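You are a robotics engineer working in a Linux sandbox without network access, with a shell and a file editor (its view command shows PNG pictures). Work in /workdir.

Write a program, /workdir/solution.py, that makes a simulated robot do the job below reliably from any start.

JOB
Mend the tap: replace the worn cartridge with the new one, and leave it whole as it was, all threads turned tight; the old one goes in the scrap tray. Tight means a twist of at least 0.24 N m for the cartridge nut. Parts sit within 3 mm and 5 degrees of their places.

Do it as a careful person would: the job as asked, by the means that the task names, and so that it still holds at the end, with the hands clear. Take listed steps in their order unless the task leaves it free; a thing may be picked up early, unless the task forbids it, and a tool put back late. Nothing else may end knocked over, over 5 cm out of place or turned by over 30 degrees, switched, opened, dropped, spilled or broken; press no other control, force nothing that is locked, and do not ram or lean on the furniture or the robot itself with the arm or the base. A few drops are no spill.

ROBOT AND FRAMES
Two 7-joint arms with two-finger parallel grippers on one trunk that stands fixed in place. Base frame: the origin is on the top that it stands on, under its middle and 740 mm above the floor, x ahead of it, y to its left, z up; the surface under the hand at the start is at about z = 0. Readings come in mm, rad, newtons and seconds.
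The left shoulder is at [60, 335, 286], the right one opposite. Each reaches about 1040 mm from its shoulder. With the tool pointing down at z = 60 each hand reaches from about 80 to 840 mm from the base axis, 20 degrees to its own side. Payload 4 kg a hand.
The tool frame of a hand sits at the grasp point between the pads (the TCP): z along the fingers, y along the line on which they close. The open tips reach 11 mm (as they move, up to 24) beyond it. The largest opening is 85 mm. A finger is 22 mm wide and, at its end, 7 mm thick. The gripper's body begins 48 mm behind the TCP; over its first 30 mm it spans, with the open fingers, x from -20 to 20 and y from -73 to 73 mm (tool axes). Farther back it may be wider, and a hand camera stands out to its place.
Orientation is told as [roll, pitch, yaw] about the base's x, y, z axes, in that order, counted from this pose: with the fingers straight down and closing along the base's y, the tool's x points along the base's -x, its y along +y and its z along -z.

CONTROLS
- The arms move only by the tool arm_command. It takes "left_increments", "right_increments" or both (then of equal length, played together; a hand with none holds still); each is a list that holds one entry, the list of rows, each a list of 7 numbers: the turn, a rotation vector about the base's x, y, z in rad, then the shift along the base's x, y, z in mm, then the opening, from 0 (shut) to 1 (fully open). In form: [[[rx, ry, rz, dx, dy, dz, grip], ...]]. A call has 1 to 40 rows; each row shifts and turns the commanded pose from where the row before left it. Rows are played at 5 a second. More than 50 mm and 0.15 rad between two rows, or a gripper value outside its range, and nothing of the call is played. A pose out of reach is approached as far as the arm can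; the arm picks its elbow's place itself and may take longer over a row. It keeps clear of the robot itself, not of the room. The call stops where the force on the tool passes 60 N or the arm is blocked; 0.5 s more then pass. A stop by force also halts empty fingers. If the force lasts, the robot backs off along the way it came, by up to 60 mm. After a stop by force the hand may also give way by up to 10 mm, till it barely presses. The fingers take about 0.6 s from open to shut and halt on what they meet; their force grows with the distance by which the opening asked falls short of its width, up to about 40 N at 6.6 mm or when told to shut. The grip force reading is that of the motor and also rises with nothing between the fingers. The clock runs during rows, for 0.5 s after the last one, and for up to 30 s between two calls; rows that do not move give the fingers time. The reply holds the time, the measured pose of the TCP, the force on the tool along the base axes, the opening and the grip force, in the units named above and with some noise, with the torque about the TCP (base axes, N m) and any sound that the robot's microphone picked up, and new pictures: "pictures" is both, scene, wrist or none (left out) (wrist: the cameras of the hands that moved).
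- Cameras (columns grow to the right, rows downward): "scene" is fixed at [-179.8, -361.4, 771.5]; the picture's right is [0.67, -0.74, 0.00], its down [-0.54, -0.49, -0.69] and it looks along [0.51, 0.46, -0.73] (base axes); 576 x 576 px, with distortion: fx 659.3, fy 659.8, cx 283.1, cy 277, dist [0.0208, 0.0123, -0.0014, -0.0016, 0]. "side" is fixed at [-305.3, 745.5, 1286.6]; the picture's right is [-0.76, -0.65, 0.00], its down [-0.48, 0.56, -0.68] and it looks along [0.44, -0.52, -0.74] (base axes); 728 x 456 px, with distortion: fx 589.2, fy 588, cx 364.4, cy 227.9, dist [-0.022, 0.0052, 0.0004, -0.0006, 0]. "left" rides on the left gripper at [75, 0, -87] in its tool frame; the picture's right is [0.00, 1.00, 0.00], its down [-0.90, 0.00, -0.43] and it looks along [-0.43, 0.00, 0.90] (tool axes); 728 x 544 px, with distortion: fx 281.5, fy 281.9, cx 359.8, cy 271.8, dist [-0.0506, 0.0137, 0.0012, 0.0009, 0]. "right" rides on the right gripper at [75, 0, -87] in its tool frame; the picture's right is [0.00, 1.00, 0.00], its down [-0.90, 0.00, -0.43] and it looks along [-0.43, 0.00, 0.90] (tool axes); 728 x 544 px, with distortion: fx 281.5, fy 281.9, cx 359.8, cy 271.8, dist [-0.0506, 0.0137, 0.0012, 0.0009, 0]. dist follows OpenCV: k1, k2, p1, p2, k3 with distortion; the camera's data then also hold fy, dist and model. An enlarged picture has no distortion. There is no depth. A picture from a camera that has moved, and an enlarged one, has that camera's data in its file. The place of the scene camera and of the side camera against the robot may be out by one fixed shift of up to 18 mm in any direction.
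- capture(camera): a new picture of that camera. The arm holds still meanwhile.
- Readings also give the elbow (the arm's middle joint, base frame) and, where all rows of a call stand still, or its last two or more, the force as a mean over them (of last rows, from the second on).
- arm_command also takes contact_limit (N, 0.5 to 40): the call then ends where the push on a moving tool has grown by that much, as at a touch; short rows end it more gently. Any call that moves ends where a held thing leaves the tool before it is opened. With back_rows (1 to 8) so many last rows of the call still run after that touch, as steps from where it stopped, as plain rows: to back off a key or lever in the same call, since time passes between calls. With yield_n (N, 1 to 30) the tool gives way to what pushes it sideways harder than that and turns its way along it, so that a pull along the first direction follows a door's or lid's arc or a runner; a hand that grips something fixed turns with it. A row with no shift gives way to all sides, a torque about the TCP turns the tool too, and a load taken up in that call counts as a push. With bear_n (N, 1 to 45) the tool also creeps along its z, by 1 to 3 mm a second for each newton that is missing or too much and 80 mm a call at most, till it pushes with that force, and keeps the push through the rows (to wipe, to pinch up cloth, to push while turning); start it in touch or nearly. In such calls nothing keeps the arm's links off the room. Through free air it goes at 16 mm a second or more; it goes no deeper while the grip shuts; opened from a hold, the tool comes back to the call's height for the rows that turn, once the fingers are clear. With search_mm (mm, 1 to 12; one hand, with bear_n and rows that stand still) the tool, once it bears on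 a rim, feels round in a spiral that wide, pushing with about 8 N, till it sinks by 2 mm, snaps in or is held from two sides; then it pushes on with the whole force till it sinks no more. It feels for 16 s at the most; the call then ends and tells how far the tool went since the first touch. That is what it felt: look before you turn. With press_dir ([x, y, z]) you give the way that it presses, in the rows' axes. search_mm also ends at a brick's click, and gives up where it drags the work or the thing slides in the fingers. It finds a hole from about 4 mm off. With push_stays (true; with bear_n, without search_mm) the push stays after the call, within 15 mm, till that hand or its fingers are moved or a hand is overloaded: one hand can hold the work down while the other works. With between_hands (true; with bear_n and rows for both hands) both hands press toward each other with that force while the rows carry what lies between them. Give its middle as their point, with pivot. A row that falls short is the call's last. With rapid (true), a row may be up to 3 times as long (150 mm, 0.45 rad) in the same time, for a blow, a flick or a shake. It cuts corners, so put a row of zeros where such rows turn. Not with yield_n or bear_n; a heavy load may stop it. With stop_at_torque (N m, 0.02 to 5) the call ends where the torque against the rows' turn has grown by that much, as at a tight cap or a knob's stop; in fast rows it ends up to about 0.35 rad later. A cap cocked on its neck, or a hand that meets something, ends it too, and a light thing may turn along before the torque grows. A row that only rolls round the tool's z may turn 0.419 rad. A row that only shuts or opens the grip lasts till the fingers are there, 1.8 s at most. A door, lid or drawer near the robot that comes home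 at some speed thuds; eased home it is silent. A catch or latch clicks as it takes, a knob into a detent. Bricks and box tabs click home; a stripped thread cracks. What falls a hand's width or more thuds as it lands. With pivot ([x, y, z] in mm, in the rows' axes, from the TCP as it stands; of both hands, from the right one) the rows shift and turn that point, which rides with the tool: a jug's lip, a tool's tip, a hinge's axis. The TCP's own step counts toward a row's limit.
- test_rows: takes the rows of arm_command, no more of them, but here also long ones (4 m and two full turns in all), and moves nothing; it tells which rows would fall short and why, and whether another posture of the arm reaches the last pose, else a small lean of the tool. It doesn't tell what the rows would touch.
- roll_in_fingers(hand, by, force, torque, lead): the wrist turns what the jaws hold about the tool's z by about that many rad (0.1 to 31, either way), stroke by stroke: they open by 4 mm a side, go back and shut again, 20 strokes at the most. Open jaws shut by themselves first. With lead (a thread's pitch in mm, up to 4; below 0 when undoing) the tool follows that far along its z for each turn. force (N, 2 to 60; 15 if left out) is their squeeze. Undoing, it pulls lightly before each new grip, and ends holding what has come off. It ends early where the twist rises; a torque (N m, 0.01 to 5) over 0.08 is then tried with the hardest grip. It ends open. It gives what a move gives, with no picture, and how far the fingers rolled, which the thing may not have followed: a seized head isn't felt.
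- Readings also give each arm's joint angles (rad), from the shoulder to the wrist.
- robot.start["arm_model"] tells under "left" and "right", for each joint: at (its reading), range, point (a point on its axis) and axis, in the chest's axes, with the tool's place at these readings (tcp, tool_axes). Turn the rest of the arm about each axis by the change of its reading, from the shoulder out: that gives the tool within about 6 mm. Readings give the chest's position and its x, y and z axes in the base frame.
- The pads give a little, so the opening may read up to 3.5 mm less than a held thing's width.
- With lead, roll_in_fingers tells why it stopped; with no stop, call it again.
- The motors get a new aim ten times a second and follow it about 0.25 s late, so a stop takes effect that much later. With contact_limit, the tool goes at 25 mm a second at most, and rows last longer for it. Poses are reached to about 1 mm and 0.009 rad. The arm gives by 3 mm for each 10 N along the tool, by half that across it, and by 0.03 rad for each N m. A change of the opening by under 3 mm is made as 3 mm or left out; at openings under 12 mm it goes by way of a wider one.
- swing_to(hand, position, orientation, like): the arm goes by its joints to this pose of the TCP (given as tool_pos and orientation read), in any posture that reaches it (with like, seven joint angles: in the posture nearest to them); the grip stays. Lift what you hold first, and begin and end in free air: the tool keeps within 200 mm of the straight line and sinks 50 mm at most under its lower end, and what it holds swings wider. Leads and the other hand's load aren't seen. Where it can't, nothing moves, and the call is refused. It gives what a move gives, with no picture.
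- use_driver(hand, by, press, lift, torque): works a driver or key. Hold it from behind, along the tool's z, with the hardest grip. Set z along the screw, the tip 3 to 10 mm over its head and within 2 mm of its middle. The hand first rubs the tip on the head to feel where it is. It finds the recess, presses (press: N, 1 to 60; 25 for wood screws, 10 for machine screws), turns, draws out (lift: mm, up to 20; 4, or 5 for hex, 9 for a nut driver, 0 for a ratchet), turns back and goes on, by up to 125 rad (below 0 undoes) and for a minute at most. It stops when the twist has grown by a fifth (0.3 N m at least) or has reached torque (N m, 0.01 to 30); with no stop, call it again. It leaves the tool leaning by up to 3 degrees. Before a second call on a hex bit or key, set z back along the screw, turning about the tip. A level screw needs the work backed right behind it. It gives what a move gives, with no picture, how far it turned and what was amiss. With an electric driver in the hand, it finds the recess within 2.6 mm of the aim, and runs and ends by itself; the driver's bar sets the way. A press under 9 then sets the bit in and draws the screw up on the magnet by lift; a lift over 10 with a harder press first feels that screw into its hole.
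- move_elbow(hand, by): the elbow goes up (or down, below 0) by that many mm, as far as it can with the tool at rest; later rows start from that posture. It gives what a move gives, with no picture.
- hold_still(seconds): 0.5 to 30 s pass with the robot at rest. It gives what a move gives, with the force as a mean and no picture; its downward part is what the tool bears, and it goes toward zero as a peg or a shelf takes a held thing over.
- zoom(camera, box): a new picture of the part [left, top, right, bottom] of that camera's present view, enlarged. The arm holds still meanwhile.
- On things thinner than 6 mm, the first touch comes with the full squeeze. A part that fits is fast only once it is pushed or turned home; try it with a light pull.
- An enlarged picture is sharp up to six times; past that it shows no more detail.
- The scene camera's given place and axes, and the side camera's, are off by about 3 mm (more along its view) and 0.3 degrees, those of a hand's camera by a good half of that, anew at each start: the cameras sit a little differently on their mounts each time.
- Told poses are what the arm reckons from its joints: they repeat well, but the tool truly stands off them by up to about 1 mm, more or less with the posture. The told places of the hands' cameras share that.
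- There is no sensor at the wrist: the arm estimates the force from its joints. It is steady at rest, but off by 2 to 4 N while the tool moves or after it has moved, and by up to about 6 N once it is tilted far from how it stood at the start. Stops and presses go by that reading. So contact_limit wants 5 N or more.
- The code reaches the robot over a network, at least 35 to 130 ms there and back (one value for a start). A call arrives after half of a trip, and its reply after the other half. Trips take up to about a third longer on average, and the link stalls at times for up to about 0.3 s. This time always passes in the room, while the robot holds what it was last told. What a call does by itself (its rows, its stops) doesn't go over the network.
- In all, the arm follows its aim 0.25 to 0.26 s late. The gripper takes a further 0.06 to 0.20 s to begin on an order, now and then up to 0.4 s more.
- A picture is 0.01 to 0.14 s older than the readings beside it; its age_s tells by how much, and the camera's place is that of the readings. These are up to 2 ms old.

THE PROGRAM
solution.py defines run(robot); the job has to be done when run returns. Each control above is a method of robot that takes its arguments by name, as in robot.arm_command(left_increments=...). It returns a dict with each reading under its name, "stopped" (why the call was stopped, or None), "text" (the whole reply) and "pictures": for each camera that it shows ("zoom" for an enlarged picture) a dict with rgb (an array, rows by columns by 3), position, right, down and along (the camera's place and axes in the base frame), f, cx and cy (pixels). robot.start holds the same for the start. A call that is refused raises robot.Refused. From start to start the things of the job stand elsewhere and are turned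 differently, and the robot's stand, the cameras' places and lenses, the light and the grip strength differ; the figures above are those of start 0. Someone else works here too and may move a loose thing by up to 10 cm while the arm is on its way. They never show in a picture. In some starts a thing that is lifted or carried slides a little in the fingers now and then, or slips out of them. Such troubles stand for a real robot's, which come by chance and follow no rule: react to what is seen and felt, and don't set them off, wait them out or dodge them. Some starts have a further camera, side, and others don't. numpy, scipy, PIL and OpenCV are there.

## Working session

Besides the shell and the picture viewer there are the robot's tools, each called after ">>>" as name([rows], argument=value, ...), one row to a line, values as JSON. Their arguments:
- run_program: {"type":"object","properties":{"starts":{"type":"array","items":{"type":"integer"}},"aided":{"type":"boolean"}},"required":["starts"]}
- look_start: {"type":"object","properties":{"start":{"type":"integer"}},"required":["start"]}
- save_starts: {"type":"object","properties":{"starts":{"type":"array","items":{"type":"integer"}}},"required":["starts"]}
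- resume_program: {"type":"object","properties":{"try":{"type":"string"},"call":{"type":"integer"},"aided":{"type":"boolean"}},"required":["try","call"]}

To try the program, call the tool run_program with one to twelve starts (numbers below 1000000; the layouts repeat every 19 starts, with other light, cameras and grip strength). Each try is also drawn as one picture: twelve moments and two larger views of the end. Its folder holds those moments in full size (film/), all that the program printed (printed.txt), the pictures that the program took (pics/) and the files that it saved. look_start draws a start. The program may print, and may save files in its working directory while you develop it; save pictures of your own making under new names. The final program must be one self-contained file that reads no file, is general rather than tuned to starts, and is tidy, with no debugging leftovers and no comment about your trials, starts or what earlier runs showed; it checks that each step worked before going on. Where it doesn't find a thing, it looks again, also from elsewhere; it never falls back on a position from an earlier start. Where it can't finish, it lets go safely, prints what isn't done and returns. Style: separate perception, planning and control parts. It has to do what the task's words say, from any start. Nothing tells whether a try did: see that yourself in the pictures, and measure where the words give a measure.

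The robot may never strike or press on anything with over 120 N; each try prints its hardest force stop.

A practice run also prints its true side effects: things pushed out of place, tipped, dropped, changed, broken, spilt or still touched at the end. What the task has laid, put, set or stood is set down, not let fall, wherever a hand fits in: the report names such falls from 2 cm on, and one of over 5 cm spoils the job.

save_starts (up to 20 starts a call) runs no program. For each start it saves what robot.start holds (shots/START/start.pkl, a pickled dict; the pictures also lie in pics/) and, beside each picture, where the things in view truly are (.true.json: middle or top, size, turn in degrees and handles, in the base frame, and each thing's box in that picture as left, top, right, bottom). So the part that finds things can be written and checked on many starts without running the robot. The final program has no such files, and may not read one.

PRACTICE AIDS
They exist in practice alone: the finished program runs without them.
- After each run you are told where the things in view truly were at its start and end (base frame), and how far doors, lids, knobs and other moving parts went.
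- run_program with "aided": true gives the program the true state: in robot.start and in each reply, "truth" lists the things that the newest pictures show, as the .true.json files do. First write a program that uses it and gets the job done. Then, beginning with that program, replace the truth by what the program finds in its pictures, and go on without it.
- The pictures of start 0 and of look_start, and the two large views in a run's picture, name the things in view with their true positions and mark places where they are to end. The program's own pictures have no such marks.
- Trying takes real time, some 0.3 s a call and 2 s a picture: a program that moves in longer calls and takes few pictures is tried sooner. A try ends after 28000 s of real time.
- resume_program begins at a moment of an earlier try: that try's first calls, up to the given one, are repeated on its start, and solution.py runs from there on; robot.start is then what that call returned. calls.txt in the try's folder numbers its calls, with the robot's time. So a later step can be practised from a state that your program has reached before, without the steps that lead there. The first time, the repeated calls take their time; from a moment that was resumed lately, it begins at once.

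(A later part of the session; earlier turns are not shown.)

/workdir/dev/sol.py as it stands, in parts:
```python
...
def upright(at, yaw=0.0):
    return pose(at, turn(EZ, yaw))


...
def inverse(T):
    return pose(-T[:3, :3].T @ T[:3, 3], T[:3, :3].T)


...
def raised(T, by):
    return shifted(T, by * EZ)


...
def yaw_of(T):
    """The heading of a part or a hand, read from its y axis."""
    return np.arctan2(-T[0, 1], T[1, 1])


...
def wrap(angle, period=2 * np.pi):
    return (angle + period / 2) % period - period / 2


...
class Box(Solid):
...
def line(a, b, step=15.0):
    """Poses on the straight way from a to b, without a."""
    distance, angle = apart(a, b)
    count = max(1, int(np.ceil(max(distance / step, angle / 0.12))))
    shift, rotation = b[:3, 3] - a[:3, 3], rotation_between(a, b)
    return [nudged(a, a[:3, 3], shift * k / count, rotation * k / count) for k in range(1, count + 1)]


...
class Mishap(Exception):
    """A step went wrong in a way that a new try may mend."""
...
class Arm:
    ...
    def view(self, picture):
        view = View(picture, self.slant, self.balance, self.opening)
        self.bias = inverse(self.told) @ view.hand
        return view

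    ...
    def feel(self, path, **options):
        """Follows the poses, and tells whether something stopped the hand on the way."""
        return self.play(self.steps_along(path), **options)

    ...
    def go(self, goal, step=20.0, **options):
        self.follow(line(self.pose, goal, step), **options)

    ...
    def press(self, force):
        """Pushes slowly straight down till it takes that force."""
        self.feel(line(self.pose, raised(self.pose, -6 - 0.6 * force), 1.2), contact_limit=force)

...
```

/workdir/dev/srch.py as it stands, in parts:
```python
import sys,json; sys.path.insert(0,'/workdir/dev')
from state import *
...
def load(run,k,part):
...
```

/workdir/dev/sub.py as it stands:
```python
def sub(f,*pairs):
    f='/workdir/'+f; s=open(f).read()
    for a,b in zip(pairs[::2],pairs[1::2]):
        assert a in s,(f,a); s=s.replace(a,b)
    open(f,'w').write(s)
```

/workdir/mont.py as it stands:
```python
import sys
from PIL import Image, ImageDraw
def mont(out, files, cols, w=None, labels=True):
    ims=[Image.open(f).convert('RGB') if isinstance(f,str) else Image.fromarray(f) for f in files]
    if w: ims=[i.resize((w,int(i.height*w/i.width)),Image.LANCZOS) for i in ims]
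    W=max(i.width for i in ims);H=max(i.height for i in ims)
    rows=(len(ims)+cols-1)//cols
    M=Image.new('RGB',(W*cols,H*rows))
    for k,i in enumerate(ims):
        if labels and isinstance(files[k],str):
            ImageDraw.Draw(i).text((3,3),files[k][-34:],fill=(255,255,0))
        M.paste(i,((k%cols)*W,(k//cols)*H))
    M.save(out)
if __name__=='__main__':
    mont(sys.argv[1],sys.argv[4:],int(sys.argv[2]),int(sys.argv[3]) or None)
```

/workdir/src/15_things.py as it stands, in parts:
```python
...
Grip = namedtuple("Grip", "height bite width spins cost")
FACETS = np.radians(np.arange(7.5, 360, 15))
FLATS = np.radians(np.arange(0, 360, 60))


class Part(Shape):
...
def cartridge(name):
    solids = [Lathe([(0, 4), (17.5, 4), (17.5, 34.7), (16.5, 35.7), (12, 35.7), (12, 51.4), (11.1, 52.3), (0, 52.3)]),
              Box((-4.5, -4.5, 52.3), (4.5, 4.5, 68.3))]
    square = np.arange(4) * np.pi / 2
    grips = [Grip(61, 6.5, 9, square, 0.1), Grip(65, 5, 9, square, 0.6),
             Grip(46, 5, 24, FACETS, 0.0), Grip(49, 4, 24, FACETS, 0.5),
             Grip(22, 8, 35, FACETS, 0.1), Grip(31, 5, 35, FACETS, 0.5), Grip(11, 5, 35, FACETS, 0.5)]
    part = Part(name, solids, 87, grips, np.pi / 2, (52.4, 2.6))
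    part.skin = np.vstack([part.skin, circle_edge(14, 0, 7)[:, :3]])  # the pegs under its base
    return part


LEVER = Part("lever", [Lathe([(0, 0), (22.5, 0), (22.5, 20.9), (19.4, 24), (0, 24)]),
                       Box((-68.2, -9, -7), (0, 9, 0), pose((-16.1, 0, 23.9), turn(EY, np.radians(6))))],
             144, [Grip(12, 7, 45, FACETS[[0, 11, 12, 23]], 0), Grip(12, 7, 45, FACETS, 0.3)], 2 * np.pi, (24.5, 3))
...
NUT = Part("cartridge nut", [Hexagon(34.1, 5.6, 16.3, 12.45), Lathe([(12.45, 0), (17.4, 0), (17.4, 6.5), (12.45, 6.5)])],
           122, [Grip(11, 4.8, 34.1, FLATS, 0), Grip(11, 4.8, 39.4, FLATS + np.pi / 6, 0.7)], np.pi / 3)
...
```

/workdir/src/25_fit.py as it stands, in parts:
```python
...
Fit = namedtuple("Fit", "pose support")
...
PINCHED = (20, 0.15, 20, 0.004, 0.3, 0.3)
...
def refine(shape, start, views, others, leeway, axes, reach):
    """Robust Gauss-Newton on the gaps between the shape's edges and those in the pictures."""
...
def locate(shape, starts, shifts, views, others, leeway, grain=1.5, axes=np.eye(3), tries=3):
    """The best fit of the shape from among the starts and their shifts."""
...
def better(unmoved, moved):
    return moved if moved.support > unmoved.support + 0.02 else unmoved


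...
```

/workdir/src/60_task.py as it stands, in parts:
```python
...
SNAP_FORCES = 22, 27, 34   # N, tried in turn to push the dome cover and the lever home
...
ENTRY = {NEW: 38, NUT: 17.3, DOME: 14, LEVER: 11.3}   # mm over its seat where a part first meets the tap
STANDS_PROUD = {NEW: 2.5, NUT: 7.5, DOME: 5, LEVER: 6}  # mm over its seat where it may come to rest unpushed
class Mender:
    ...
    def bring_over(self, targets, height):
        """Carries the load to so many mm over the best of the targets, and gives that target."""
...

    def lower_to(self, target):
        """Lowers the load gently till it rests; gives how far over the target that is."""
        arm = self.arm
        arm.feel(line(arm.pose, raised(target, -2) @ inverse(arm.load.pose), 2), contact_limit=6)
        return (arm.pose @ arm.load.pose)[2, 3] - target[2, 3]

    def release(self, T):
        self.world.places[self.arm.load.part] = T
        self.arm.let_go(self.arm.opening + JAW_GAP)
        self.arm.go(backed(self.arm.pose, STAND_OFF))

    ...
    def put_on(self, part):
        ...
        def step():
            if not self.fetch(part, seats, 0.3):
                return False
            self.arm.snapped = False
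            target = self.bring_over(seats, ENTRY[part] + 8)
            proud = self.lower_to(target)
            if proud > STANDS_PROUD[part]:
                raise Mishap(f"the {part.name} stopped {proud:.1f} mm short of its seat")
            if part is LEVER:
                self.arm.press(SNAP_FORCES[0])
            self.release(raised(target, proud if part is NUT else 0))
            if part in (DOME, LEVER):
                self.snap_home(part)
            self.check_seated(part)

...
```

```bash
cd /workdir; for s in 19 28; do echo "== $s"; awk '/== step 4/{f=1} /== step 5/{f=0} f' runs/030_start$s/log.txt | cut -c1-230; done
```

```text
== 19
== step 4 done (put the worn cartridge in the scrap tray) call 172 t=243
  grasp ('NEW', ('w9 p0 c0.1', '(424.75 -115.63 78.79|y49.5 t0.0)')) [0.7s]
    t248 l arm_ {} (423.77 -115.16 138.31|y49.5 t0.2) w39.3 F[ 0.7  0.4 -1. ] q[ 0.76  0.79 -0.23  1.26  0.18  1.12  1.27]  
    t249 l arm_ {} (423.57 -115.16 138.31|y49.5 t0.1) w25.2 F[ 0.6  0.4 -1.1] q[ 0.76  0.79 -0.23  1.26  0.18  1.11  1.27]  
  #18 standing NEW (424.08 -115.94 -0.00|y-130.1 t0.0) s=0.74  [0.3s]
    t250 l arm_ {} (423.67 -116.19 110.43|y49.5 t0.0) w25.2 F[ 0.2 -1.5 -0.6] q[ 0.76  0.82 -0.23  1.29  0.19  1.05  1.26]  
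    t252 l arm_ {'contact_limit': 9} (425.08 -115.99 78.93|y50.1 t0.4) w25.2 F[ 3.4 -1.4  0. ] q[ 0.76  0.87 -0.22  1.3   0.2   1.    1.25]  
    t253 l arm_ {} (424.37 -116.59 78.93|y50.0 t0.4) w25.2 F[ 2.8 -1.9 -0.5] q[ 0.77  0.86 -0.22  1.32  0.21  0.98  1.24]  
    t254 l arm_ {} (423.68 -116.09 79.03|y50.1 t0.2) w25.2 F[ 3.5 -1.3 -2.1] q[ 0.77  0.86 -0.22  1.32  0.2   0.98  1.24]  
    t255 l arm_ {} (423.67 -115.99 79.13|y49.5 t0.2) w9.1 F[ 3.2 -0.9 -2. ] q[ 0.76  0.86 -0.23  1.32  0.2   0.98  1.25]  
    t257 l arm_ {} (423.77 -115.19 139.33|y49.5 t0.2) w8.8 F[ 2.  -2.9 -1.7] q[ 0.76  0.78 -0.25  1.26  0.19  1.11  1.26]  
  #19 held NEW (424.40 -114.81 61.49|y-135.9 t1.3) s=0.80 moved [ 0.39 -0.1  -1.28] [ 0.09 -1.2   5.77] [0.3s]
    t263 l arm_ {} (318.15 20.28 224.34|y-174.5 t1.2) w8.8 F[ 1.8 -1.2 -3. ] q[ 1.09  0.3   0.27  1.79 -0.07  1.05 -0.9 ]  
    t264 l arm_ {} (319.95 18.98 211.63|y-174.6 t1.6) w8.8 F[ 1.5 -1.8 -0.7] q[ 1.09  0.32  0.26  1.81 -0.07  1.   -0.9 ]  
  #20 held NEW (321.52 17.61 133.37|y0.6 t0.3) s=0.76 moved [-0.09 -0.02  0.26] [ 0.06  0.16 -0.58] [0.2s]
    t265 l arm_ {} (319.13 18.94 211.05|y-175.0 t1.4) w8.8 F[ 1.3 -1.  -1.1] q[ 1.09  0.32  0.26  1.81 -0.07  1.01 -0.89]  
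    t266 l arm_ {} (319.63 19.54 210.45|y-175.0 t1.4) w8.8 F[ 0.3 -0.9 -0.7] q[ 1.08  0.32  0.26  1.81 -0.07  1.01 -0.88]  
    t271 l arm_ {'contact_limit': 6} (320.12 19.93 168.75|y-175.5 t1.2) w8.8 F[ 1.2 -0.7  1.7] q[ 1.06  0.38  0.24  1.89 -0.1   0.87 -0.85] stopped in row 23 (left hand): the force on the tool changed by as much as was asked; the 
  lower_to 3.66 (320.72 19.57 90.66|y-0.4 t0.0) [4.7s]
Trying again: the new cartridge stopped 3.7 mm short of its seat.
    t273 l arm_ {} (319.52 19.43 229.66|y-175.5 t1.3) w8.8 F[ 0.4 -3.2 -1.9] q[ 1.07  0.29  0.25  1.78 -0.07  1.06 -0.88]  
  parking (96, [(480, 159, 2.1), (500, 99, 2.2), (500, 39, 2.6)]) [0.2s]
    t276 l arm_ {} (477.97 160.50 136.95|y155.3 t1.3) w8.8 F[ 0.7 -1.8 -1.9] q[ 0.53  0.52  0.21  1.78 -0.14  0.84  0.18]  
    t278 l arm_ {} (480.36 158.80 89.86|y154.8 t1.6) w8.8 F[ 0.  -1.2 -2.6] q[ 0.5   0.6   0.18  1.82 -0.17  0.71  0.22]  
  #21 held NEW (481.41 158.20 11.98|y-29.2 t0.0) s=0.74 moved [-0.04  0.02  0.02] [ 0.02 -0.11 -0.92] [0.2s]
    t279 l arm_ {} (479.50 159.35 90.69|y153.7 t1.3) w8.8 F[ 1.2 -1.6 -3.4] q[ 0.51  0.6   0.18  1.82 -0.16  0.72  0.22]  
    t280 l arm_ {} (480.10 160.25 90.39|y153.7 t1.6) w8.8 F[ 0.1 -0.5 -3.2] q[ 0.49  0.59  0.17  1.83 -0.17  0.71  0.24]  
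    t282 l arm_ {'contact_limit': 6} (480.31 159.25 79.39|y154.0 t1.5) w8.8 F[ 1.7 -0.9 -1.3] q[ 0.5   0.62  0.18  1.83 -0.17  0.68  0.22] stopped in row 8 (left hand): the force on the tool changed by as much as was asked; the co
  lower_to 1.27 (481.27 159.16 1.27|y-29.9 t0.0) [2.3s]
    t283 l arm_ {} (480.31 159.25 79.29|y154.0 t1.5) w24.7 F[ 1.9 -1.1 -1.7] q[ 0.5   0.62  0.18  1.83 -0.17  0.68  0.22]  
    t284 l arm_ {} (478.01 159.85 139.79|y154.0 t1.5) w24.7 F[ 0.5 -0.8 -2.1] q[ 0.52  0.51  0.2   1.78 -0.13  0.84  0.19]  
  #22 standing NEW (481.19 158.88 -0.00|y-25.1 t0.0) s=0.67  [0.3s]
  grasp ('NEW', ('w24 p0 c0.0', '(481.19 158.88 64.95|y162.4 t0.0)')) [0.2s]
    t286 l arm_ {} (481.70 158.55 124.60|y162.3 t0.3) w24.7 F[ 1.8 -0.7  0.5] q[ 0.53  0.56  0.23  1.75 -0.16  0.86  0.08]  
    t287 l arm_ {} (481.70 158.55 124.70|y162.3 t0.3) w39.5 F[ 1.9 -0.2  0.1] q[ 0.53  0.56  0.23  1.75 -0.16  0.86  0.08]  
  #23 standing NEW (481.09 158.87 -0.00|y-24.7 t0.0) s=0.70  [0.3s]
    t289 l arm_ {} (480.97 158.98 97.04|y162.9 t0.2) w39.5 F[ 2.  -0.9 -1. ] q[ 0.53  0.6   0.22  1.79 -0.17  0.77  0.07]  
    t291 l arm_ {'contact_limit': 9} (480.77 158.68 64.54|y162.9 t0.2) w39.5 F[ 1.2 -2.4 -0.3] q[ 0.52  0.66  0.2   1.81 -0.19  0.69  0.09]  
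    t291 l arm_ {} (481.47 159.88 65.65|y162.9 t0.4) w39.5 F[ 2.5 -2.3 -2.2] q[ 0.5   0.65  0.19  1.82 -0.2   0.68  0.1 ]  
    t292 l arm_ {} (481.47 157.78 64.44|y162.9 t0.0) w39.5 F[ 2.8 -1.8 -1.9] q[ 0.51  0.66  0.19  1.81 -0.19  0.69  0.09]  
    t293 l arm_ {} (481.37 157.98 64.34|y163.0 t0.0) w23.7 F[ 2.  -1.6 -2.5] q[ 0.52  0.66  0.2   1.81 -0.19  0.69  0.09]  
    t296 l arm_ {} (481.37 158.28 124.44|y163.0 t0.0) w23.7 F[ 0.2 -1.8 -2.8] q[ 0.53  0.56  0.22  1.76 -0.15  0.85  0.06]  
  #24 held NEW (479.93 158.82 59.26|y-26.4 t1.1) s=0.72 moved [-0.35  0.05  0.52] [-0.05 -1.22  1.65] [0.3s]
    t299 l arm_ {} (319.40 18.79 211.93|y-170.9 t1.1) w23.7 F[ 1.3 -2.7 -0.3] q[ 1.1   0.33  0.29  1.8  -0.09  1.02 -0.94]  
    t300 l arm_ {} (321.60 19.89 197.23|y-170.9 t1.1) w23.7 F[ 0.7 -1.7 -0.6] q[ 1.09  0.34  0.28  1.83 -0.1   0.98 -0.93]  
  #25 held NEW (321.09 19.67 132.74|y-0.2 t0.0) s=0.77 moved [0.05 0.01 0.  ] [-0.01  0.23  0.1 ] [0.3s]
    t301 l arm_ {} (320.04 19.01 197.82|y-170.3 t1.1) w23.7 F[ 1.7 -2.8 -0.8] q[ 1.1   0.34  0.29  1.83 -0.1   0.98 -0.94]  
    t302 l arm_ {} (320.94 19.81 198.52|y-170.9 t0.6) w23.7 F[ 0.  -1.8 -1.7] q[ 1.09  0.34  0.28  1.83 -0.1   0.98 -0.92]  
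    t308 l arm_ {'contact_limit': 6} (320.63 19.41 151.42|y-170.9 t0.9) w23.7 F[ 1.5 -1.3  0.8] q[ 1.08  0.42  0.27  1.9  -0.12  0.84 -0.91]  
  lower_to -0.46 (320.35 19.42 86.54|y-0.2 t0.0) [5.5s]
    t309 l arm_ {} (320.64 19.41 151.32|y-170.3 t0.9) w39.3 F[ 1.9 -1.5 -0.5] q[ 1.08  0.42  0.27  1.9  -0.12  0.84 -0.92]  
    t310 l arm_ {} (320.44 19.41 211.32|y-170.3 t1.0) w39.3 F[ 0.4 -1.9 -0.2] q[ 1.09  0.33  0.28  1.8  -0.09  1.02 -0.95]  
    t311 l arm_ {} (320.44 19.21 211.62|y-170.3 t1.0) w60.3 F[ 0.3 -1.9  0.3] q[ 1.09  0.33  0.28  1.8  -0.09  1.02 -0.95]  
  #26 near NEW (320.99 19.40 87.14|y1.4 t0.4) s=0.73  [0.2s]
== 28
== step 4 done (put the worn cartridge in the scrap tray) call 178 t=246
  grasp ('NEW', ('w24 p0 c0.0', '(217.57 -106.94 64.95|y102.5 t0.0)')) [0.2s]
    t249 l arm_ {} (217.26 -107.60 124.32|y102.5 t0.2) w39.2 F[0.9 0.3 2.3] q[ 1.31  0.56  0.13  1.73 -0.09  0.85  0.21]  
    t250 l arm_ {} (217.26 -107.50 124.22|y102.5 t0.2) w39.2 F[0.9 0.4 2. ] q[ 1.31  0.56  0.13  1.73 -0.09  0.85  0.21]  
  #18 standing NEW (217.21 -107.09 -0.00|y-40.5 t0.0) s=0.69  [0.3s]
    t251 l arm_ {} (217.78 -107.27 97.18|y102.0 t0.4) w39.2 F[ 0.2 -0.3  2. ] q[ 1.3   0.62  0.12  1.74 -0.1   0.8   0.23]  
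    t253 l arm_ {'contact_limit': 9} (216.68 -106.67 64.59|y102.0 t0.0) w39.2 F[0.3 0.9 2.3] q[ 1.29  0.67  0.11  1.78 -0.1   0.7   0.23]  
    t254 l arm_ {} (217.28 -107.47 65.19|y102.0 t0.0) w39.2 F[0.3 1.1 1. ] q[ 1.29  0.67  0.11  1.78 -0.1   0.7   0.23]  
    t255 l arm_ {} (216.98 -107.37 65.29|y102.0 t0.0) w39.2 F[0.2 0.3 1.2] q[ 1.29  0.67  0.11  1.78 -0.1   0.7   0.23]  
    t256 l arm_ {} (216.58 -107.57 65.59|y101.9 t0.1) w23.5 F[ 0.4 -0.7  2.1] q[ 1.29  0.67  0.1   1.77 -0.1   0.71  0.23]  
    t259 l arm_ {} (216.68 -107.17 125.49|y101.9 t0.1) w23.5 F[1.5 0.6 1.1] q[ 1.3   0.57  0.11  1.72 -0.08  0.86  0.21]  
  #19 held NEW (216.59 -105.82 58.87|y-43.1 t0.5) s=0.71 moved [-0.94  0.02  0.77] [ 0.05 -0.67  2.56] [0.3s]
    t262 l arm_ {} (322.43 -80.63 212.94|y144.8 t0.6) w23.5 F[0.7 0.1 2.2] q[ 1.21  0.5   0.32  1.53 -0.17  1.13 -0.24]  
    t263 l arm_ {} (320.94 -81.42 199.34|y145.2 t0.6) w23.5 F[1.5 0.  1.7] q[ 1.21  0.51  0.32  1.55 -0.17  1.1  -0.24]  
  #20 held NEW (319.20 -81.42 132.68|y0.3 t0.0) s=0.71 moved [-0.09  0.01  0.27] [-0.02  0.18  0.02] [0.3s]
    t264 l arm_ {} (320.95 -81.48 200.01|y144.7 t0.0) w23.5 F[1.  0.5 1.7] q[ 1.2   0.52  0.31  1.54 -0.17  1.11 -0.23]  
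    t265 l arm_ {} (321.56 -82.68 199.42|y144.8 t0.5) w23.5 F[0.8 0.3 1.9] q[ 1.2   0.52  0.31  1.55 -0.17  1.1  -0.24]  
    t267 l arm_ {'contact_limit': 6} (320.66 -82.48 183.82|y144.8 t0.5) w23.5 F[1.3 0.1 2.9] q[ 1.2   0.53  0.3   1.57 -0.18  1.06 -0.23] stopped in row 11 (left hand): the force on the tool changed by as much as was asked; the co
  lower_to 30.18 (319.87 -82.11 117.18|y-0.2 t0.0) [3.5s]
Trying again: the new cartridge stopped 30.2 mm short of its seat.
    t269 l arm_ {} (320.97 -81.98 229.22|y145.2 t0.5) w23.5 F[1.6 0.8 1.6] q[ 1.2   0.48  0.31  1.49 -0.16  1.18 -0.26]  
  parking (96, [(160, -21, 2.4), (220, -261, 2.4), (440, 299, 2.5)]) [0.2s]
    t272 l arm_ {} (160.67 -22.19 126.81|y115.0 t0.0) w23.5 F[0.1 0.4 1.8] q[ 1.39  0.39  0.13  2.04 -0.07  0.72 -0.07]  
    t274 l arm_ {} (159.67 -21.99 78.22|y114.9 t0.6) w23.5 F[1.1 0.2 1.2] q[ 1.36  0.49  0.1   2.1  -0.1   0.54 -0.05]  
  #21 held NEW (159.94 -21.52 12.02|y-30.5 t0.0) s=0.72 moved [ 0.08  0.01 -0.25] [ 0.01 -0.23  0.43] [0.3s]
    t275 l arm_ {} (160.64 -22.55 78.82|y115.5 t0.7) w23.5 F[1.6 0.8 1.6] q[ 1.36  0.49  0.1   2.1  -0.1   0.54 -0.06]  
    t276 l arm_ {} (161.53 -21.85 78.62|y115.4 t0.7) w23.5 F[1.6 0.3 1.6] q[ 1.36  0.49  0.1   2.11 -0.1   0.54 -0.06]  
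    t278 l arm_ {'contact_limit': 6} (160.33 -22.06 66.00|y115.1 t0.0) w23.5 F[0.5 1.3 3.9] q[ 1.36  0.52  0.1   2.11 -0.1   0.51 -0.05] stopped in row 8 (left hand): the force on the tool changed by as much as was asked; the comm
  lower_to -0.38 (159.73 -20.81 -0.38|y-30.3 t0.0) [2.7s]
    t279 l arm_ {} (160.33 -22.06 65.90|y115.1 t0.0) w39.2 F[0.8 1.3 3.3] q[ 1.36  0.52  0.1   2.11 -0.1   0.51 -0.05]  
    t281 l arm_ {} (160.43 -21.66 126.41|y115.1 t0.2) w39.2 F[ 0.4 -0.1  1.4] q[ 1.38  0.39  0.12  2.05 -0.07  0.71 -0.08]  
  #22 standing NEW (159.99 -21.74 -0.00|y-30.0 t0.0) s=0.67  [0.3s]
  grasp ('NEW', ('w24 p0 c0.0', '(159.99 -21.74 64.95|y112.5 t0.0)')) [0.2s]
    t283 l arm_ {} (159.51 -22.11 124.23|y112.4 t0.0) w39.2 F[0.5 0.3 0.9] q[ 1.37  0.39  0.1   2.05 -0.06  0.7  -0.04]  
    t283 l arm_ {} (159.61 -22.01 124.23|y112.4 t0.0) w39.2 F[0.5 0.6 1. ] q[ 1.37  0.39  0.1   2.05 -0.06  0.7  -0.04]  
  #23 standing NEW (160.03 -21.71 -0.00|y-29.9 t0.0) s=0.67  [0.3s]
    t285 l arm_ {} (160.36 -21.45 97.34|y112.8 t0.2) w39.2 F[ 1.4 -0.3  2.8] q[ 1.36  0.45  0.09  2.08 -0.07  0.62 -0.05]  
    t287 l arm_ {'contact_limit': 9} (160.26 -21.65 65.05|y112.8 t0.0) w39.2 F[0.6 1.2 1.9] q[ 1.35  0.53  0.08  2.11 -0.07  0.51 -0.04]  
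    t288 l arm_ {} (160.16 -21.85 65.15|y112.8 t0.0) w23.5 F[-0.1  0.9  3.2] q[ 1.34  0.53  0.07  2.11 -0.08  0.51 -0.04]  
    t290 l arm_ {} (160.26 -21.85 125.65|y112.8 t0.0) w23.5 F[-1.1  0.   0.9] q[ 1.35  0.39  0.09  2.05 -0.05  0.7  -0.06]  
  #24 held NEW (159.78 -20.80 59.37|y-34.3 t0.8) s=0.70 moved [-0.6   0.    0.98] [ 0.15 -0.8   4.4 ] [0.3s]
    t293 l arm_ {} (321.99 -79.49 212.92|y146.7 t0.9) w23.5 F[ 0.2 -0.8  2.2] q[ 1.18  0.49  0.28  1.54 -0.14  1.12 -0.3 ]  
    t294 l arm_ {} (318.99 -81.69 198.22|y146.7 t0.8) w23.5 F[1.3 0.2 2.4] q[ 1.18  0.51  0.27  1.56 -0.15  1.08 -0.29]  
  #25 held NEW (317.80 -81.86 131.67|y0.1 t0.0) s=0.69 moved [-0.08 -0.03  0.24] [ 0.08  0.27 -0.35] [0.3s]
    t295 l arm_ {} (320.97 -81.12 200.34|y146.8 t0.9) w23.5 F[0.3 0.2 1.3] q[ 1.17  0.5   0.27  1.55 -0.15  1.09 -0.29]  
  #26 held NEW (320.65 -81.24 134.63|y0.1 t0.0) s=0.70 moved [ 0.06 -0.01 -0.16] [ 0.07 -0.04  0.07] [0.3s]
    t297 l arm_ {} (320.81 -81.56 198.65|y146.8 t0.8) w23.5 F[1.3 0.9 1. ] q[ 1.19  0.51  0.29  1.56 -0.17  1.09 -0.28]  
    t297 l arm_ {} (320.81 -81.46 199.85|y146.8 t0.8) w23.5 F[ 0.9 -0.5  1.2] q[ 1.19  0.51  0.29  1.56 -0.17  1.09 -0.28]  
    t303 l arm_ {'contact_limit': 6} (320.01 -80.87 154.55|y146.6 t0.8) w23.5 F[0.9 1.4 1.5] q[ 1.18  0.56  0.27  1.62 -0.18  0.97 -0.26] stopped in row 25 (left hand): the force on the tool changed by as much as was asked; the co
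  lower_to 1.33 (319.38 -80.84 88.33|y-0.1 t0.0) [5.7s]
    t304 l arm_ {} (320.81 -81.57 155.45|y146.6 t0.8) w39.2 F[ 1.2 -0.5  1.6] q[ 1.18  0.56  0.27  1.62 -0.18  0.97 -0.26]  
    t305 l arm_ {} (320.51 -80.56 215.65|y146.7 t0.8) w39.2 F[1.1 0.8 1.2] q[ 1.18  0.49  0.28  1.53 -0.15  1.13 -0.29]  
    t306 l arm_ {} (320.51 -80.66 215.55|y146.7 t0.8) w60.5 F[1.1 0.9 1.9] q[ 1.18  0.49  0.28  1.53 -0.15  1.13 -0.29]  
  #27 near NEW (320.25 -81.18 86.98|y0.5 t0.1) s=0.68  [0.4s]
```

```bash
cd /workdir; cat src/25_fit.py; grep -h "held NEW\|held WORN\|grasp ('NEW\|grasp ('WORN" runs/029*/log.txt runs/030*/log.txt | cut -c1-150 | awk '/grasp/{p=($0~/w9 /)} p'
```

```text
# ======================================================================================
# Perception: fitting a shape's edges to pictures
# ======================================================================================

# `support` is the share of the shape's visible edges that the pictures bear out.
Fit = namedtuple("Fit", "pose support")

# How far a fit may stray from where it began: mm along, then rad about, x, y and z.
FREE = (20, 20, 20, 0.3, 0.3, 0.3)
STANDING = (20, 20, 0.01, 1e-4, 1e-4, 0.3)
PINCHED = (20, 0.15, 20, 0.004, 0.3, 0.3)


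def seen_edges(view, shape, T, others, spacing):
    """The shape's edge samples, in its own frame and some pixels apart, that the view shows."""
    step = max(round(4 * spacing / view.scale(carry(T, shape.middle))) / 4, 0.75)
    edges = shape.edges(carry(inverse(T), view.eye), step)
    points = carry(T, edges[:, :3])
    keep = view.shows(view.project(points), 4) & (shape.distance(edges[:, :3]) > -0.3)
    edges, points = edges[keep], points[keep]
    return edges[~view.hidden(points, [(shape, T), *others])]


def edge_pixels(view, edges, T):
    """Where the edge samples lie in the picture, and which way they run there."""
    points = carry(T, edges[:, :3])
    pixels = view.project(points)
    return pixels, unit(view.project(points + 0.1 * edges[:, 3:] @ T[:3, :3].T) - pixels)


def contrast(a, b):
    return norm(a - b) / (0.5 * norm(a + b) + 60)


def match_edges(view, edges, T, reach):
    """For each edge sample the nearest clear edge within reach mm: place, normal and weight."""
    pixels, along = edge_pixels(view, edges, T)
    across = along[:, ::-1] * (1, -1)
    span = max(reach * view.scale(carry(T, edges[:, :3].mean(0))), 2.5)
    offsets = np.linspace(-span, span, 25)
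    blur = max(1.0, span / 7)
    places = pixels[:, None] + across[:, None] * offsets[:, None]

    def change(way):
        return contrast(*(sample(view.blurred(blur), places + s * blur * way[:, None]) for s in (1, -1)))

    sharp = np.maximum(change(across) - 0.7 * change(along), 0)
    inner = sharp[:, 1:-1]
    peaks = (inner >= sharp[:, :-2]) & (inner >= sharp[:, 2:])
    merit = peaks * np.sqrt(np.minimum(inner, 0.3)) * np.exp(-(offsets[1:-1] / span) ** 2)
    rows, best = np.arange(len(sharp)), merit.argmax(1) + 1
    a, b, c = (sharp[rows, best + k] for k in (-1, 0, 1))
    fine = np.clip(0.5 * (a - c) / np.minimum(a - 2 * b + c, -1e-6), -0.5, 0.5)
    found = pixels + across * (offsets[best] + fine * (offsets[1] - offsets[0]))[:, None]
    return found, across, np.clip((b - 0.012) / 0.05, 0, 1) * (merit.max(1) > 0)


def edge_gaps(shape, T, views, others, reach):
    """Rows of edge point, gap in mm, the gap's slope along x, y and z, weight and mm per pixel."""
    rows = [np.zeros((0, 9))]
    for view in views:
        edges = seen_edges(view, shape, T, others, 6)
        if len(edges):
            found, across, weight = match_edges(view, edges, T, reach)
            points = carry(T, edges[:, :3])
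            grain = 1 / view.scale(points.mean(0))
            gaps = [np.sum((view.project(points + d) - found) * across, 1) * grain for d in (0, EX, EY, EZ)]
            rows.append(np.column_stack([points, gaps[0], *(g - gaps[0] for g in gaps[1:]), weight,
                                         np.full(len(points), grain)]))
    return np.split(np.vstack(rows), [3, 4, 7, 8], axis=1)


def refine(shape, start, views, others, leeway, axes, reach):
    """Robust Gauss-Newton on the gaps between the shape's edges and those in the pictures."""
    T = start
    to_leeway = np.kron(np.eye(2), axes.T) / np.array(leeway)[:, None]
    stiffness = to_leeway.T @ to_leeway
    for reach in np.geomspace(reach, 0.9, 5):
        points, gap, slope, weight, grain = edge_gaps(shape, T, views, others, reach)
        pivot = carry(T, shape.pivot)
        jacobian = np.hstack([slope, np.cross(points - pivot, slope)])
        strayed = np.r_[pivot - carry(start, shape.pivot), rotation_between(start, T)][:, None]
        step = np.zeros((6, 1))
        for _ in range(4):
            trust = weight / (1 + ((gap + jacobian @ step) / np.maximum(0.3 * reach, grain)) ** 2)
            step = -np.linalg.solve(jacobian.T @ (trust * jacobian) + stiffness,
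                                    jacobian.T @ (trust * gap) + stiffness @ strayed)
        T = nudged(T, pivot, step[:3, 0], step[3:, 0])
    _, gap, _, weight, grain = edge_gaps(shape, T, views, others, 1.2)
    borne = weight * np.exp(-(gap / np.maximum(0.45, 1.2 * grain)) ** 2)
    return Fit(T, borne.sum() / (len(borne) + 15))


def edge_maps(view, shrink):
    """The shrunk picture's edge strength for eight directions of an edge, less the clutter."""
    small = cv2.resize(view.rgb, None, fx=shrink, fy=shrink, interpolation=cv2.INTER_AREA)
    small = cv2.GaussianBlur(small, (0, 0), 0.8)
    gx, gy = cv2.Sobel(small, -1, 1, 0) / 4, cv2.Sobel(small, -1, 0, 1) / 4
    across = [norm(gy * np.cos(a) - gx * np.sin(a)) / (norm(small) + 60) for a in np.arange(8) * np.pi / 8]
    maps = [np.clip((across[k] - 0.7 * across[k - 4] - 0.01) / 0.1, 0, 1) for k in range(8)]
    maps = np.array([cv2.GaussianBlur(cv2.dilate(m, disc(1)), (0, 0), 0.7) for m in maps])
    return maps - cv2.GaussianBlur(maps.mean(0), (0, 0), 5)


def best_starts(shape, starts, shifts, views, grain):
    """Tries each start at each of the shifts, `grain` mm apart; gives the poses, best first."""
    middle = carry(starts[0], shape.middle)
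    shrinks = [min(1.0, 2.2 / (grain * view.scale(middle))) for view in views]
    maps = [edge_maps(view, shrink) for view, shrink in zip(views, shrinks)]
    ranked = []
    for T in starts:
        total, count = np.zeros(len(shifts)), 10
        middle = carry(T, shape.middle)
        for view, shrink, strength in zip(views, shrinks, maps):
            pixels, along = edge_pixels(view, seen_edges(view, shape, T, [], 3.5 / shrink), T)
            bins = np.round(np.arctan2(along[:, 1], along[:, 0]) * 8 / np.pi).astype(int) % 8
            moves = view.project(middle + shifts) - view.project(middle)
            growth = view.scale(middle + shifts) / view.scale(middle)
            centre = view.project(middle)
            places = (centre + (pixels - centre) * growth[:, None, None] + moves[:, None] + 0.5) * shrink
            u, v = (np.clip(places[..., k].astype(int), 0, strength.shape[2 - k] - 1) for k in (0, 1))
            total += strength[bins, v, u].sum(1)
            count += len(pixels)
        ranked.append((total.max() / count, shifted(T, shifts[total.argmax()])))
    return [T for _, T in sorted(ranked, key=lambda r: -r[0])]


def spun_to_dots(part, T, views, others):
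    """The pose turned about its own axis so that its dots lie on the red and the blue one."""
    spins = [T @ upright((0, 0, 0), a) for a in np.radians(np.arange(0, 360, 4))]
    dots = np.array([carry(S, part.dots) for S in spins])
    score = np.zeros(len(spins))
    for view in views:
        for k, colour in enumerate(("red", "blue")):
            size = 1.2 * view.scale(dots[0, k])
            tint = cv2.GaussianBlur(np.clip(view.tint(colour), 0, 1), (0, 0), max(size, 0.5))
            score += sample(tint, view.project(dots[:, k])) * ~view.hidden(dots[:, k], [(part, T), *others])
    return spins[score.argmax()] if score.max() > 0.15 else T


def locate(shape, starts, shifts, views, others, leeway, grain=1.5, axes=np.eye(3), tries=3):
    """The best fit of the shape from among the starts and their shifts."""
    starts = best_starts(shape, starts, shifts, views, grain)[:tries]
    best = max((refine(shape, T, views, others, leeway, axes, 1.5 * grain) for T in starts),
               key=lambda fit: fit.support)
    if shape in (NEW, WORN):
        return refine(shape, spun_to_dots(shape, best.pose, views, others), views, others, leeway, axes, 1.5)
    return best


def better(unmoved, moved):
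    return moved if moved.support > unmoved.support + 0.02 else unmoved


def spins_of(part, step):
    """Enough turns about its axis to cover all looks of the part."""
    return np.arange(0, part.period - 1e-6, step) if part.period else np.zeros(1)


def locate_standing(part, T, views, others, reach=9):
    """Fits a part that stands upright near pose T, at any turn."""
    starts = [T @ upright((0, 0, 0), a) for a in spins_of(part, 0.2 if part is not LEVER else 0.09)]
    shifts = lattice(ticks_within(reach, 1.5), ticks_within(reach, 1.5), [0])
    return better(refine(part, T, views, others, STANDING, np.eye(3), 1.5),
                  locate(part, starts, shifts, views, others, STANDING))


def locate_near(part, T, views, others):
    """Fits a part that lies about at pose T, however it may lean."""
    return better(refine(part, T, views, others, FREE, np.eye(3), 1.5),
                  locate(part, [T], lattice(*[ticks_within(4.5, 1.5)] * 3), views, others, FREE))


def locate_held(part, T, view):
    """Fits a part between the pads, where it may have slid and swung from pose T."""
    axes = view.hand[:3, :3]
    pinch = carry(view.hand, (0, 0, tip_reach(view.opening) - 7))
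    spins = np.radians({LEVER: [0, -6, 6], NUT: [0, -15, 15, 30]}.get(part, [0]))
    starts = [nudged(T @ upright((0, 0, 0), spin), pinch, 0, axes[:, 1] * swing)
              for swing in np.radians([0, -5, 5, -10, 10, -16, 16, -23, 23, -30, 30]) for spin in spins]
    shifts = lattice(ticks_within(9, 1.5), [0], ticks_within(9, 1.5)) @ axes.T
    return better(refine(part, T, [view], [], PINCHED, axes, 1.5),
                  locate(part, starts, shifts, [view], [], PINCHED, axes=axes))


def locate_anyhow(part, spot, levels, views, others):
    """Fits a part that lies in any way near the spot, its lowest point on one of the levels."""
    shifts = lattice(ticks_within(24, 3), ticks_within(24, 3), np.subtract(levels, np.mean(levels)))
    best = Fit(None, 0)
    for tilts in ((0, 13), (28, 46, 68, 90), (112, 135, 160, 180)):
        starts = []
        for tilt in np.radians(tilts):
            for way in np.linspace(0, 2 * np.pi, max(1, round(20 * np.sin(tilt))), endpoint=False):
                for spin in spins_of(part, 0.3 if part is LEVER else 0.5):
                    axes = turn(EZ, way) @ turn(EY, tilt) @ turn(EZ, spin)
                    foot = np.mean(levels) - (part.skin @ axes[2]).min()
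                    starts.append(pose(np.r_[spot[:2] - (axes @ part.pivot)[:2], foot], axes))
        fit = locate(part, starts, shifts, views, others, FREE, grain=3, tries=5)
        best = max(best, fit, key=lambda fit: fit.support)
        if best.support > 0.55:
            break
    return best


  grasp ('WORN', ('w9 p0 c0.1', '(352.30 -184.68 165.79|y-135.4 t0.0)')) [2.2s]
  #14 held WORN (350.99 -185.27 146.80|y43.7 t1.2) s=0.75 moved [-0.63  0.05  0.05] [ 0.43 -1.18  1.91] [0.3s]
  #15 held WORN (259.68 -487.61 16.86|y-109.2 t0.0) s=0.78 moved [ 0.38  0.03 -0.83] [ 0.13 -0.26  0.52] [0.4s]
  grasp ('NEW', ('w9 p0 c0.1', '(433.14 -254.76 73.24|y-72.0 t151.0)')) [0.7s]
  #18 held NEW (445.63 -293.30 66.29|y106.8 t31.1) s=0.74 moved [ 0.01  0.18 -0.03] [ 0.02 -1.5   1.32] [0.5s]
  #19 held NEW (352.03 -183.46 132.86|y44.9 t0.6) s=0.80 moved [-0.03  0.03  0.18] [ 0.07  0.46 -0.16] [0.3s]
  grasp ('WORN', ('w9 p30 c0.6', '(318.07 129.89 168.70|y90.4 t150.0)')) [34.4s]
  #17 held WORN (317.46 119.37 149.96|y1.5 t0.8) s=0.52 moved [ 1.5  -0.01 -1.96] [ 0.02  0.6  -1.12] [0.3s]
  #18 held WORN (168.64 -121.35 14.12|y57.5 t0.8) s=0.62 moved [-1.64 -0.05  1.55] [ 0.01 -0.84  0.48] [0.5s]
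  #19 held WORN (168.41 -122.86 16.10|y58.0 t0.0) s=0.60 moved [-0.02 -0.05  0.02] [ 0.01 -0.03 -0.02] [0.7s]
  grasp ('NEW', ('w9 p0 c0.1', '(424.75 -115.63 78.79|y49.5 t0.0)')) [0.7s]
  #19 held NEW (424.40 -114.81 61.49|y-135.9 t1.3) s=0.80 moved [ 0.39 -0.1  -1.28] [ 0.09 -1.2   5.77] [0.3s]
  #20 held NEW (321.52 17.61 133.37|y0.6 t0.3) s=0.76 moved [-0.09 -0.02  0.26] [ 0.06  0.16 -0.58] [0.2s]
  #21 held NEW (481.41 158.20 11.98|y-29.2 t0.0) s=0.74 moved [-0.04  0.02  0.02] [ 0.02 -0.11 -0.92] [0.2s]
```

```bash
cd /workdir; python3 mont.py m.png 3 600 runs/030_start19/f19*.jpg runs/030_start19/f20*.jpg runs/030_start19/f22*.jpg runs/030_start28/f19*.jpg runs/030_start28/f20*.jpg runs/030_start28/f27*.jpg
```

```text
(no output)
```

View /workdir/m.png

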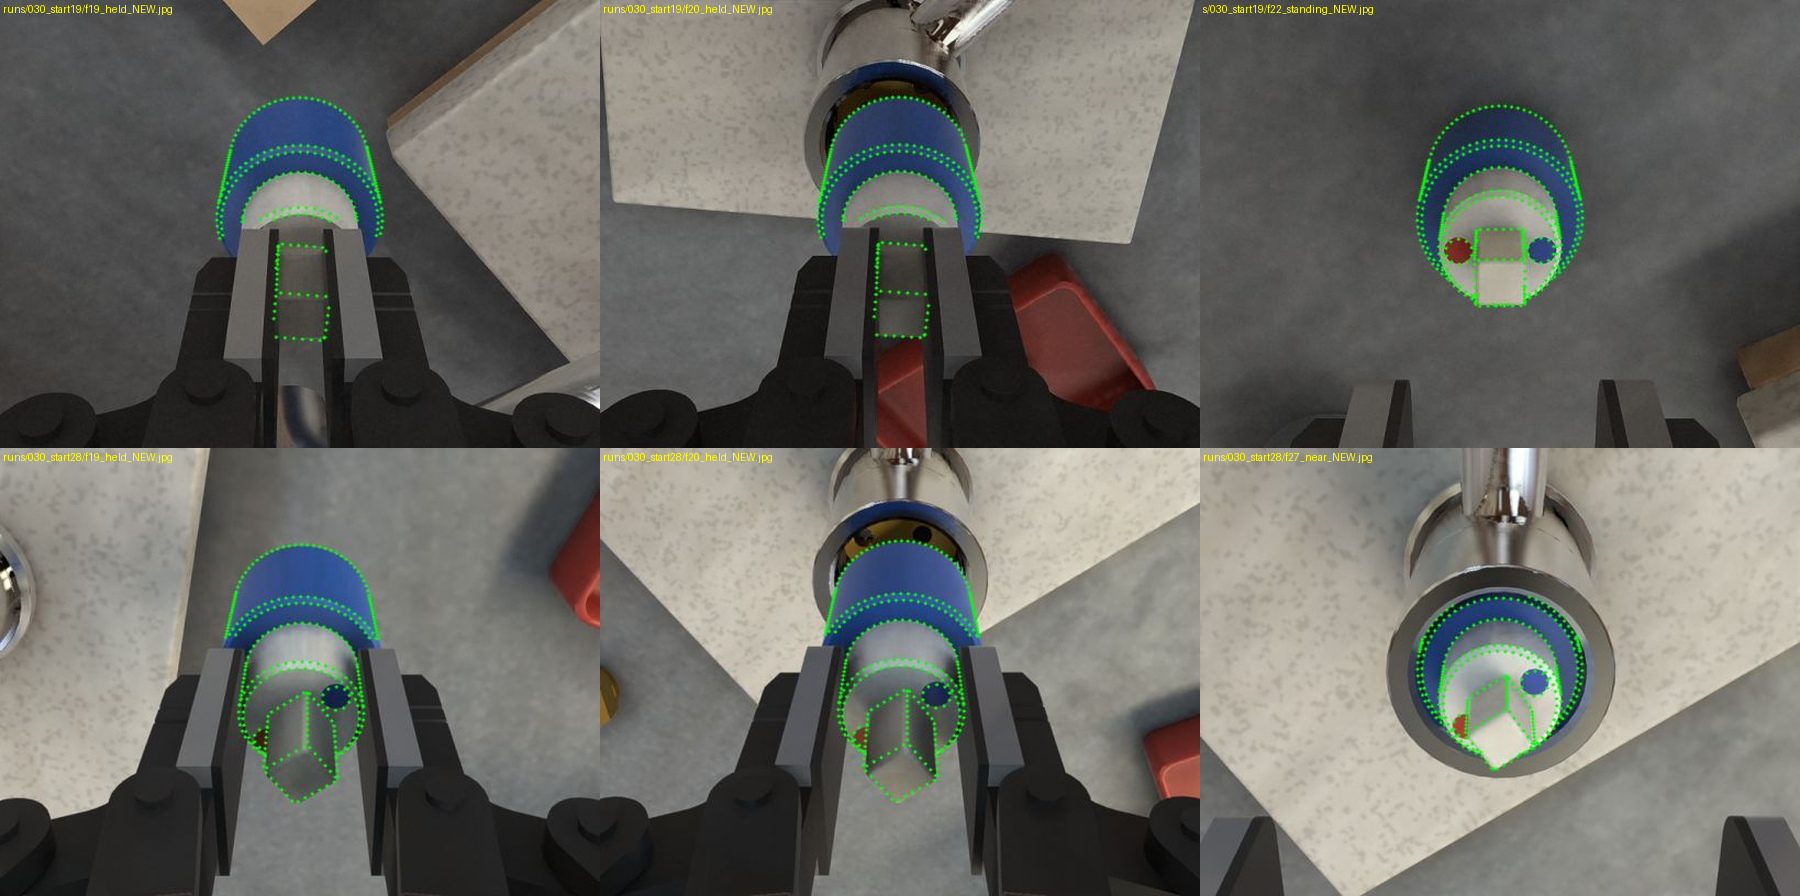

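```bash
cd /workdir; cat > /tmp/e.py <<'E'
import sys; sys.path[:0]=['/workdir/dev']
from sub import sub
sub('src/25_fit.py',
'''    return better(refine(part, T, [view], [], PINCHED, axes, 1.5),
                  locate(part, starts, shifts, [view], [], PINCHED, axes=axes))
''','''    T, support = better(refine(part, T, [view], [], PINCHED, axes, 1.5),
                        locate(part, starts, shifts, [view], [], PINCHED, axes=axes))
    if view.opening < STEM + 2:  # the pads lie flat on the square stem, and may hide the dots
        T = T @ upright((0, 0, 0), wrap(yaw_of(inverse(T) @ view.hand), np.pi / 2))
    return Fit(T, support)
''')
sub('src/15_things.py',
'''FLATS = np.radians(np.arange(0, 360, 60))
''','''FLATS = np.radians(np.arange(0, 360, 60))
STEM = 9
''',
'''Box((-4.5, -4.5, 52.3), (4.5, 4.5, 68.3))]''','''Box((-STEM / 2, -STEM / 2, 52.3), (STEM / 2, STEM / 2, 68.3))]''',
'''[Grip(61, 6.5, 9, square, 0.1), Grip(65, 5, 9, square, 0.6),''','''[Grip(61, 6.5, STEM, square, 0.2), Grip(65, 5, STEM, square, 0.6),''')
sub('src/60_task.py',
'''    def lower_to(self, target):
        """Lowers the load gently till it rests; gives how far over the target that is."""
        arm = self.arm
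        arm.feel(line(arm.pose, raised(target, -2) @ inverse(arm.load.pose), 2), contact_limit=6)
        return (arm.pose @ arm.load.pose)[2, 3] - target[2, 3]
''','''    def lower_to(self, target, force=6):
        """Lowers the load gently till it rests; gives how far over the target that is."""
        arm = self.arm
        arm.feel(line(arm.pose, raised(target, -2) @ inverse(arm.load.pose), 2), contact_limit=force)
        return (arm.pose @ arm.load.pose)[2, 3] - target[2, 3]

    def lower_into(self, seats):
        """Lowers the load into one of its seats, afresh where it catches; gives the pose it rests in."""
        arm, part = self.arm, self.arm.load.part
        for force in (6, 8, 9):
            target = self.bring_over(seats, ENTRY[part] + 8)
            proud = self.lower_to(target, force)
            if proud < STANDS_PROUD[part]:
                return raised(target, proud if part is NUT else 0)
            arm.go(raised(arm.pose, ENTRY[part] + 8 - proud), 4)
        raise Mishap(f"the {part.name} stopped {proud:.1f} mm short of its seat")
''',
'''            target = self.bring_over(seats, ENTRY[part] + 8)
            proud = self.lower_to(target)
            if proud > STANDS_PROUD[part]:
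                raise Mishap(f"the {part.name} stopped {proud:.1f} mm short of its seat")
            if part is LEVER:
                self.arm.press(SNAP_FORCES[0])
            self.release(raised(target, proud if part is NUT else 0))
''','''            T = self.lower_into(seats)
            if part is LEVER:
                self.arm.press(SNAP_FORCES[0])
            self.release(T)
''')
E
python3 /tmp/e.py; ./build.sh; grep -h "lower_to" runs/029*/log.txt runs/030*/log.txt | awk '{z=$5; sub(/\|.*/,"",z); k=(z>138)?"lever":(z>124.5&&z<138)?"dome/nut":(z>80)?"cart":"table"; a[k]=a[k]" "$2} END{for(k in a) print k":"a[k]}'
```

```text
table: 0.20 0.07 0.43 1.12 0.64 0.21 1.68 1.57 1.84 -0.02 0.71 -0.18 0.36 0.28 -0.54 0.36 0.18 1.04 1.37 1.03 -0.31 0.33 0.39 1.25 1.08 1.25 0.83 1.18 0.85 1.27 -0.11 0.52 0.22 1.14 1.03 0.78 0.42 1.36 1.33 -0.53 0.31 0.55 0.64 30.18 -0.38
dome/nut: 2.77 1.57 5.01 1.83 3.04 2.38 3.16 1.18 3.20 1.05 3.46 1.48 3.44 2.29 3.82 2.38 4.01 1.87 3.44 1.78 3.32 1.74 4.18 2.46 3.50 1.71
lever: -1.21 2.37 1.77 -0.34 -1.23 1.74 0.03 -0.10 2.88 -0.84 -1.21 1.88 1.47 0.15 1.87 -0.52 -1.33 1.73 1.25 -0.57 -0.81 2.07 -0.03 -0.57 2.55 -0.46 3.66 -0.46 2.17 -0.79 -1.35 1.96 -0.08 -0.46 1.98 -0.26 1.13 3.48 -0.70 1.33 2.34
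```

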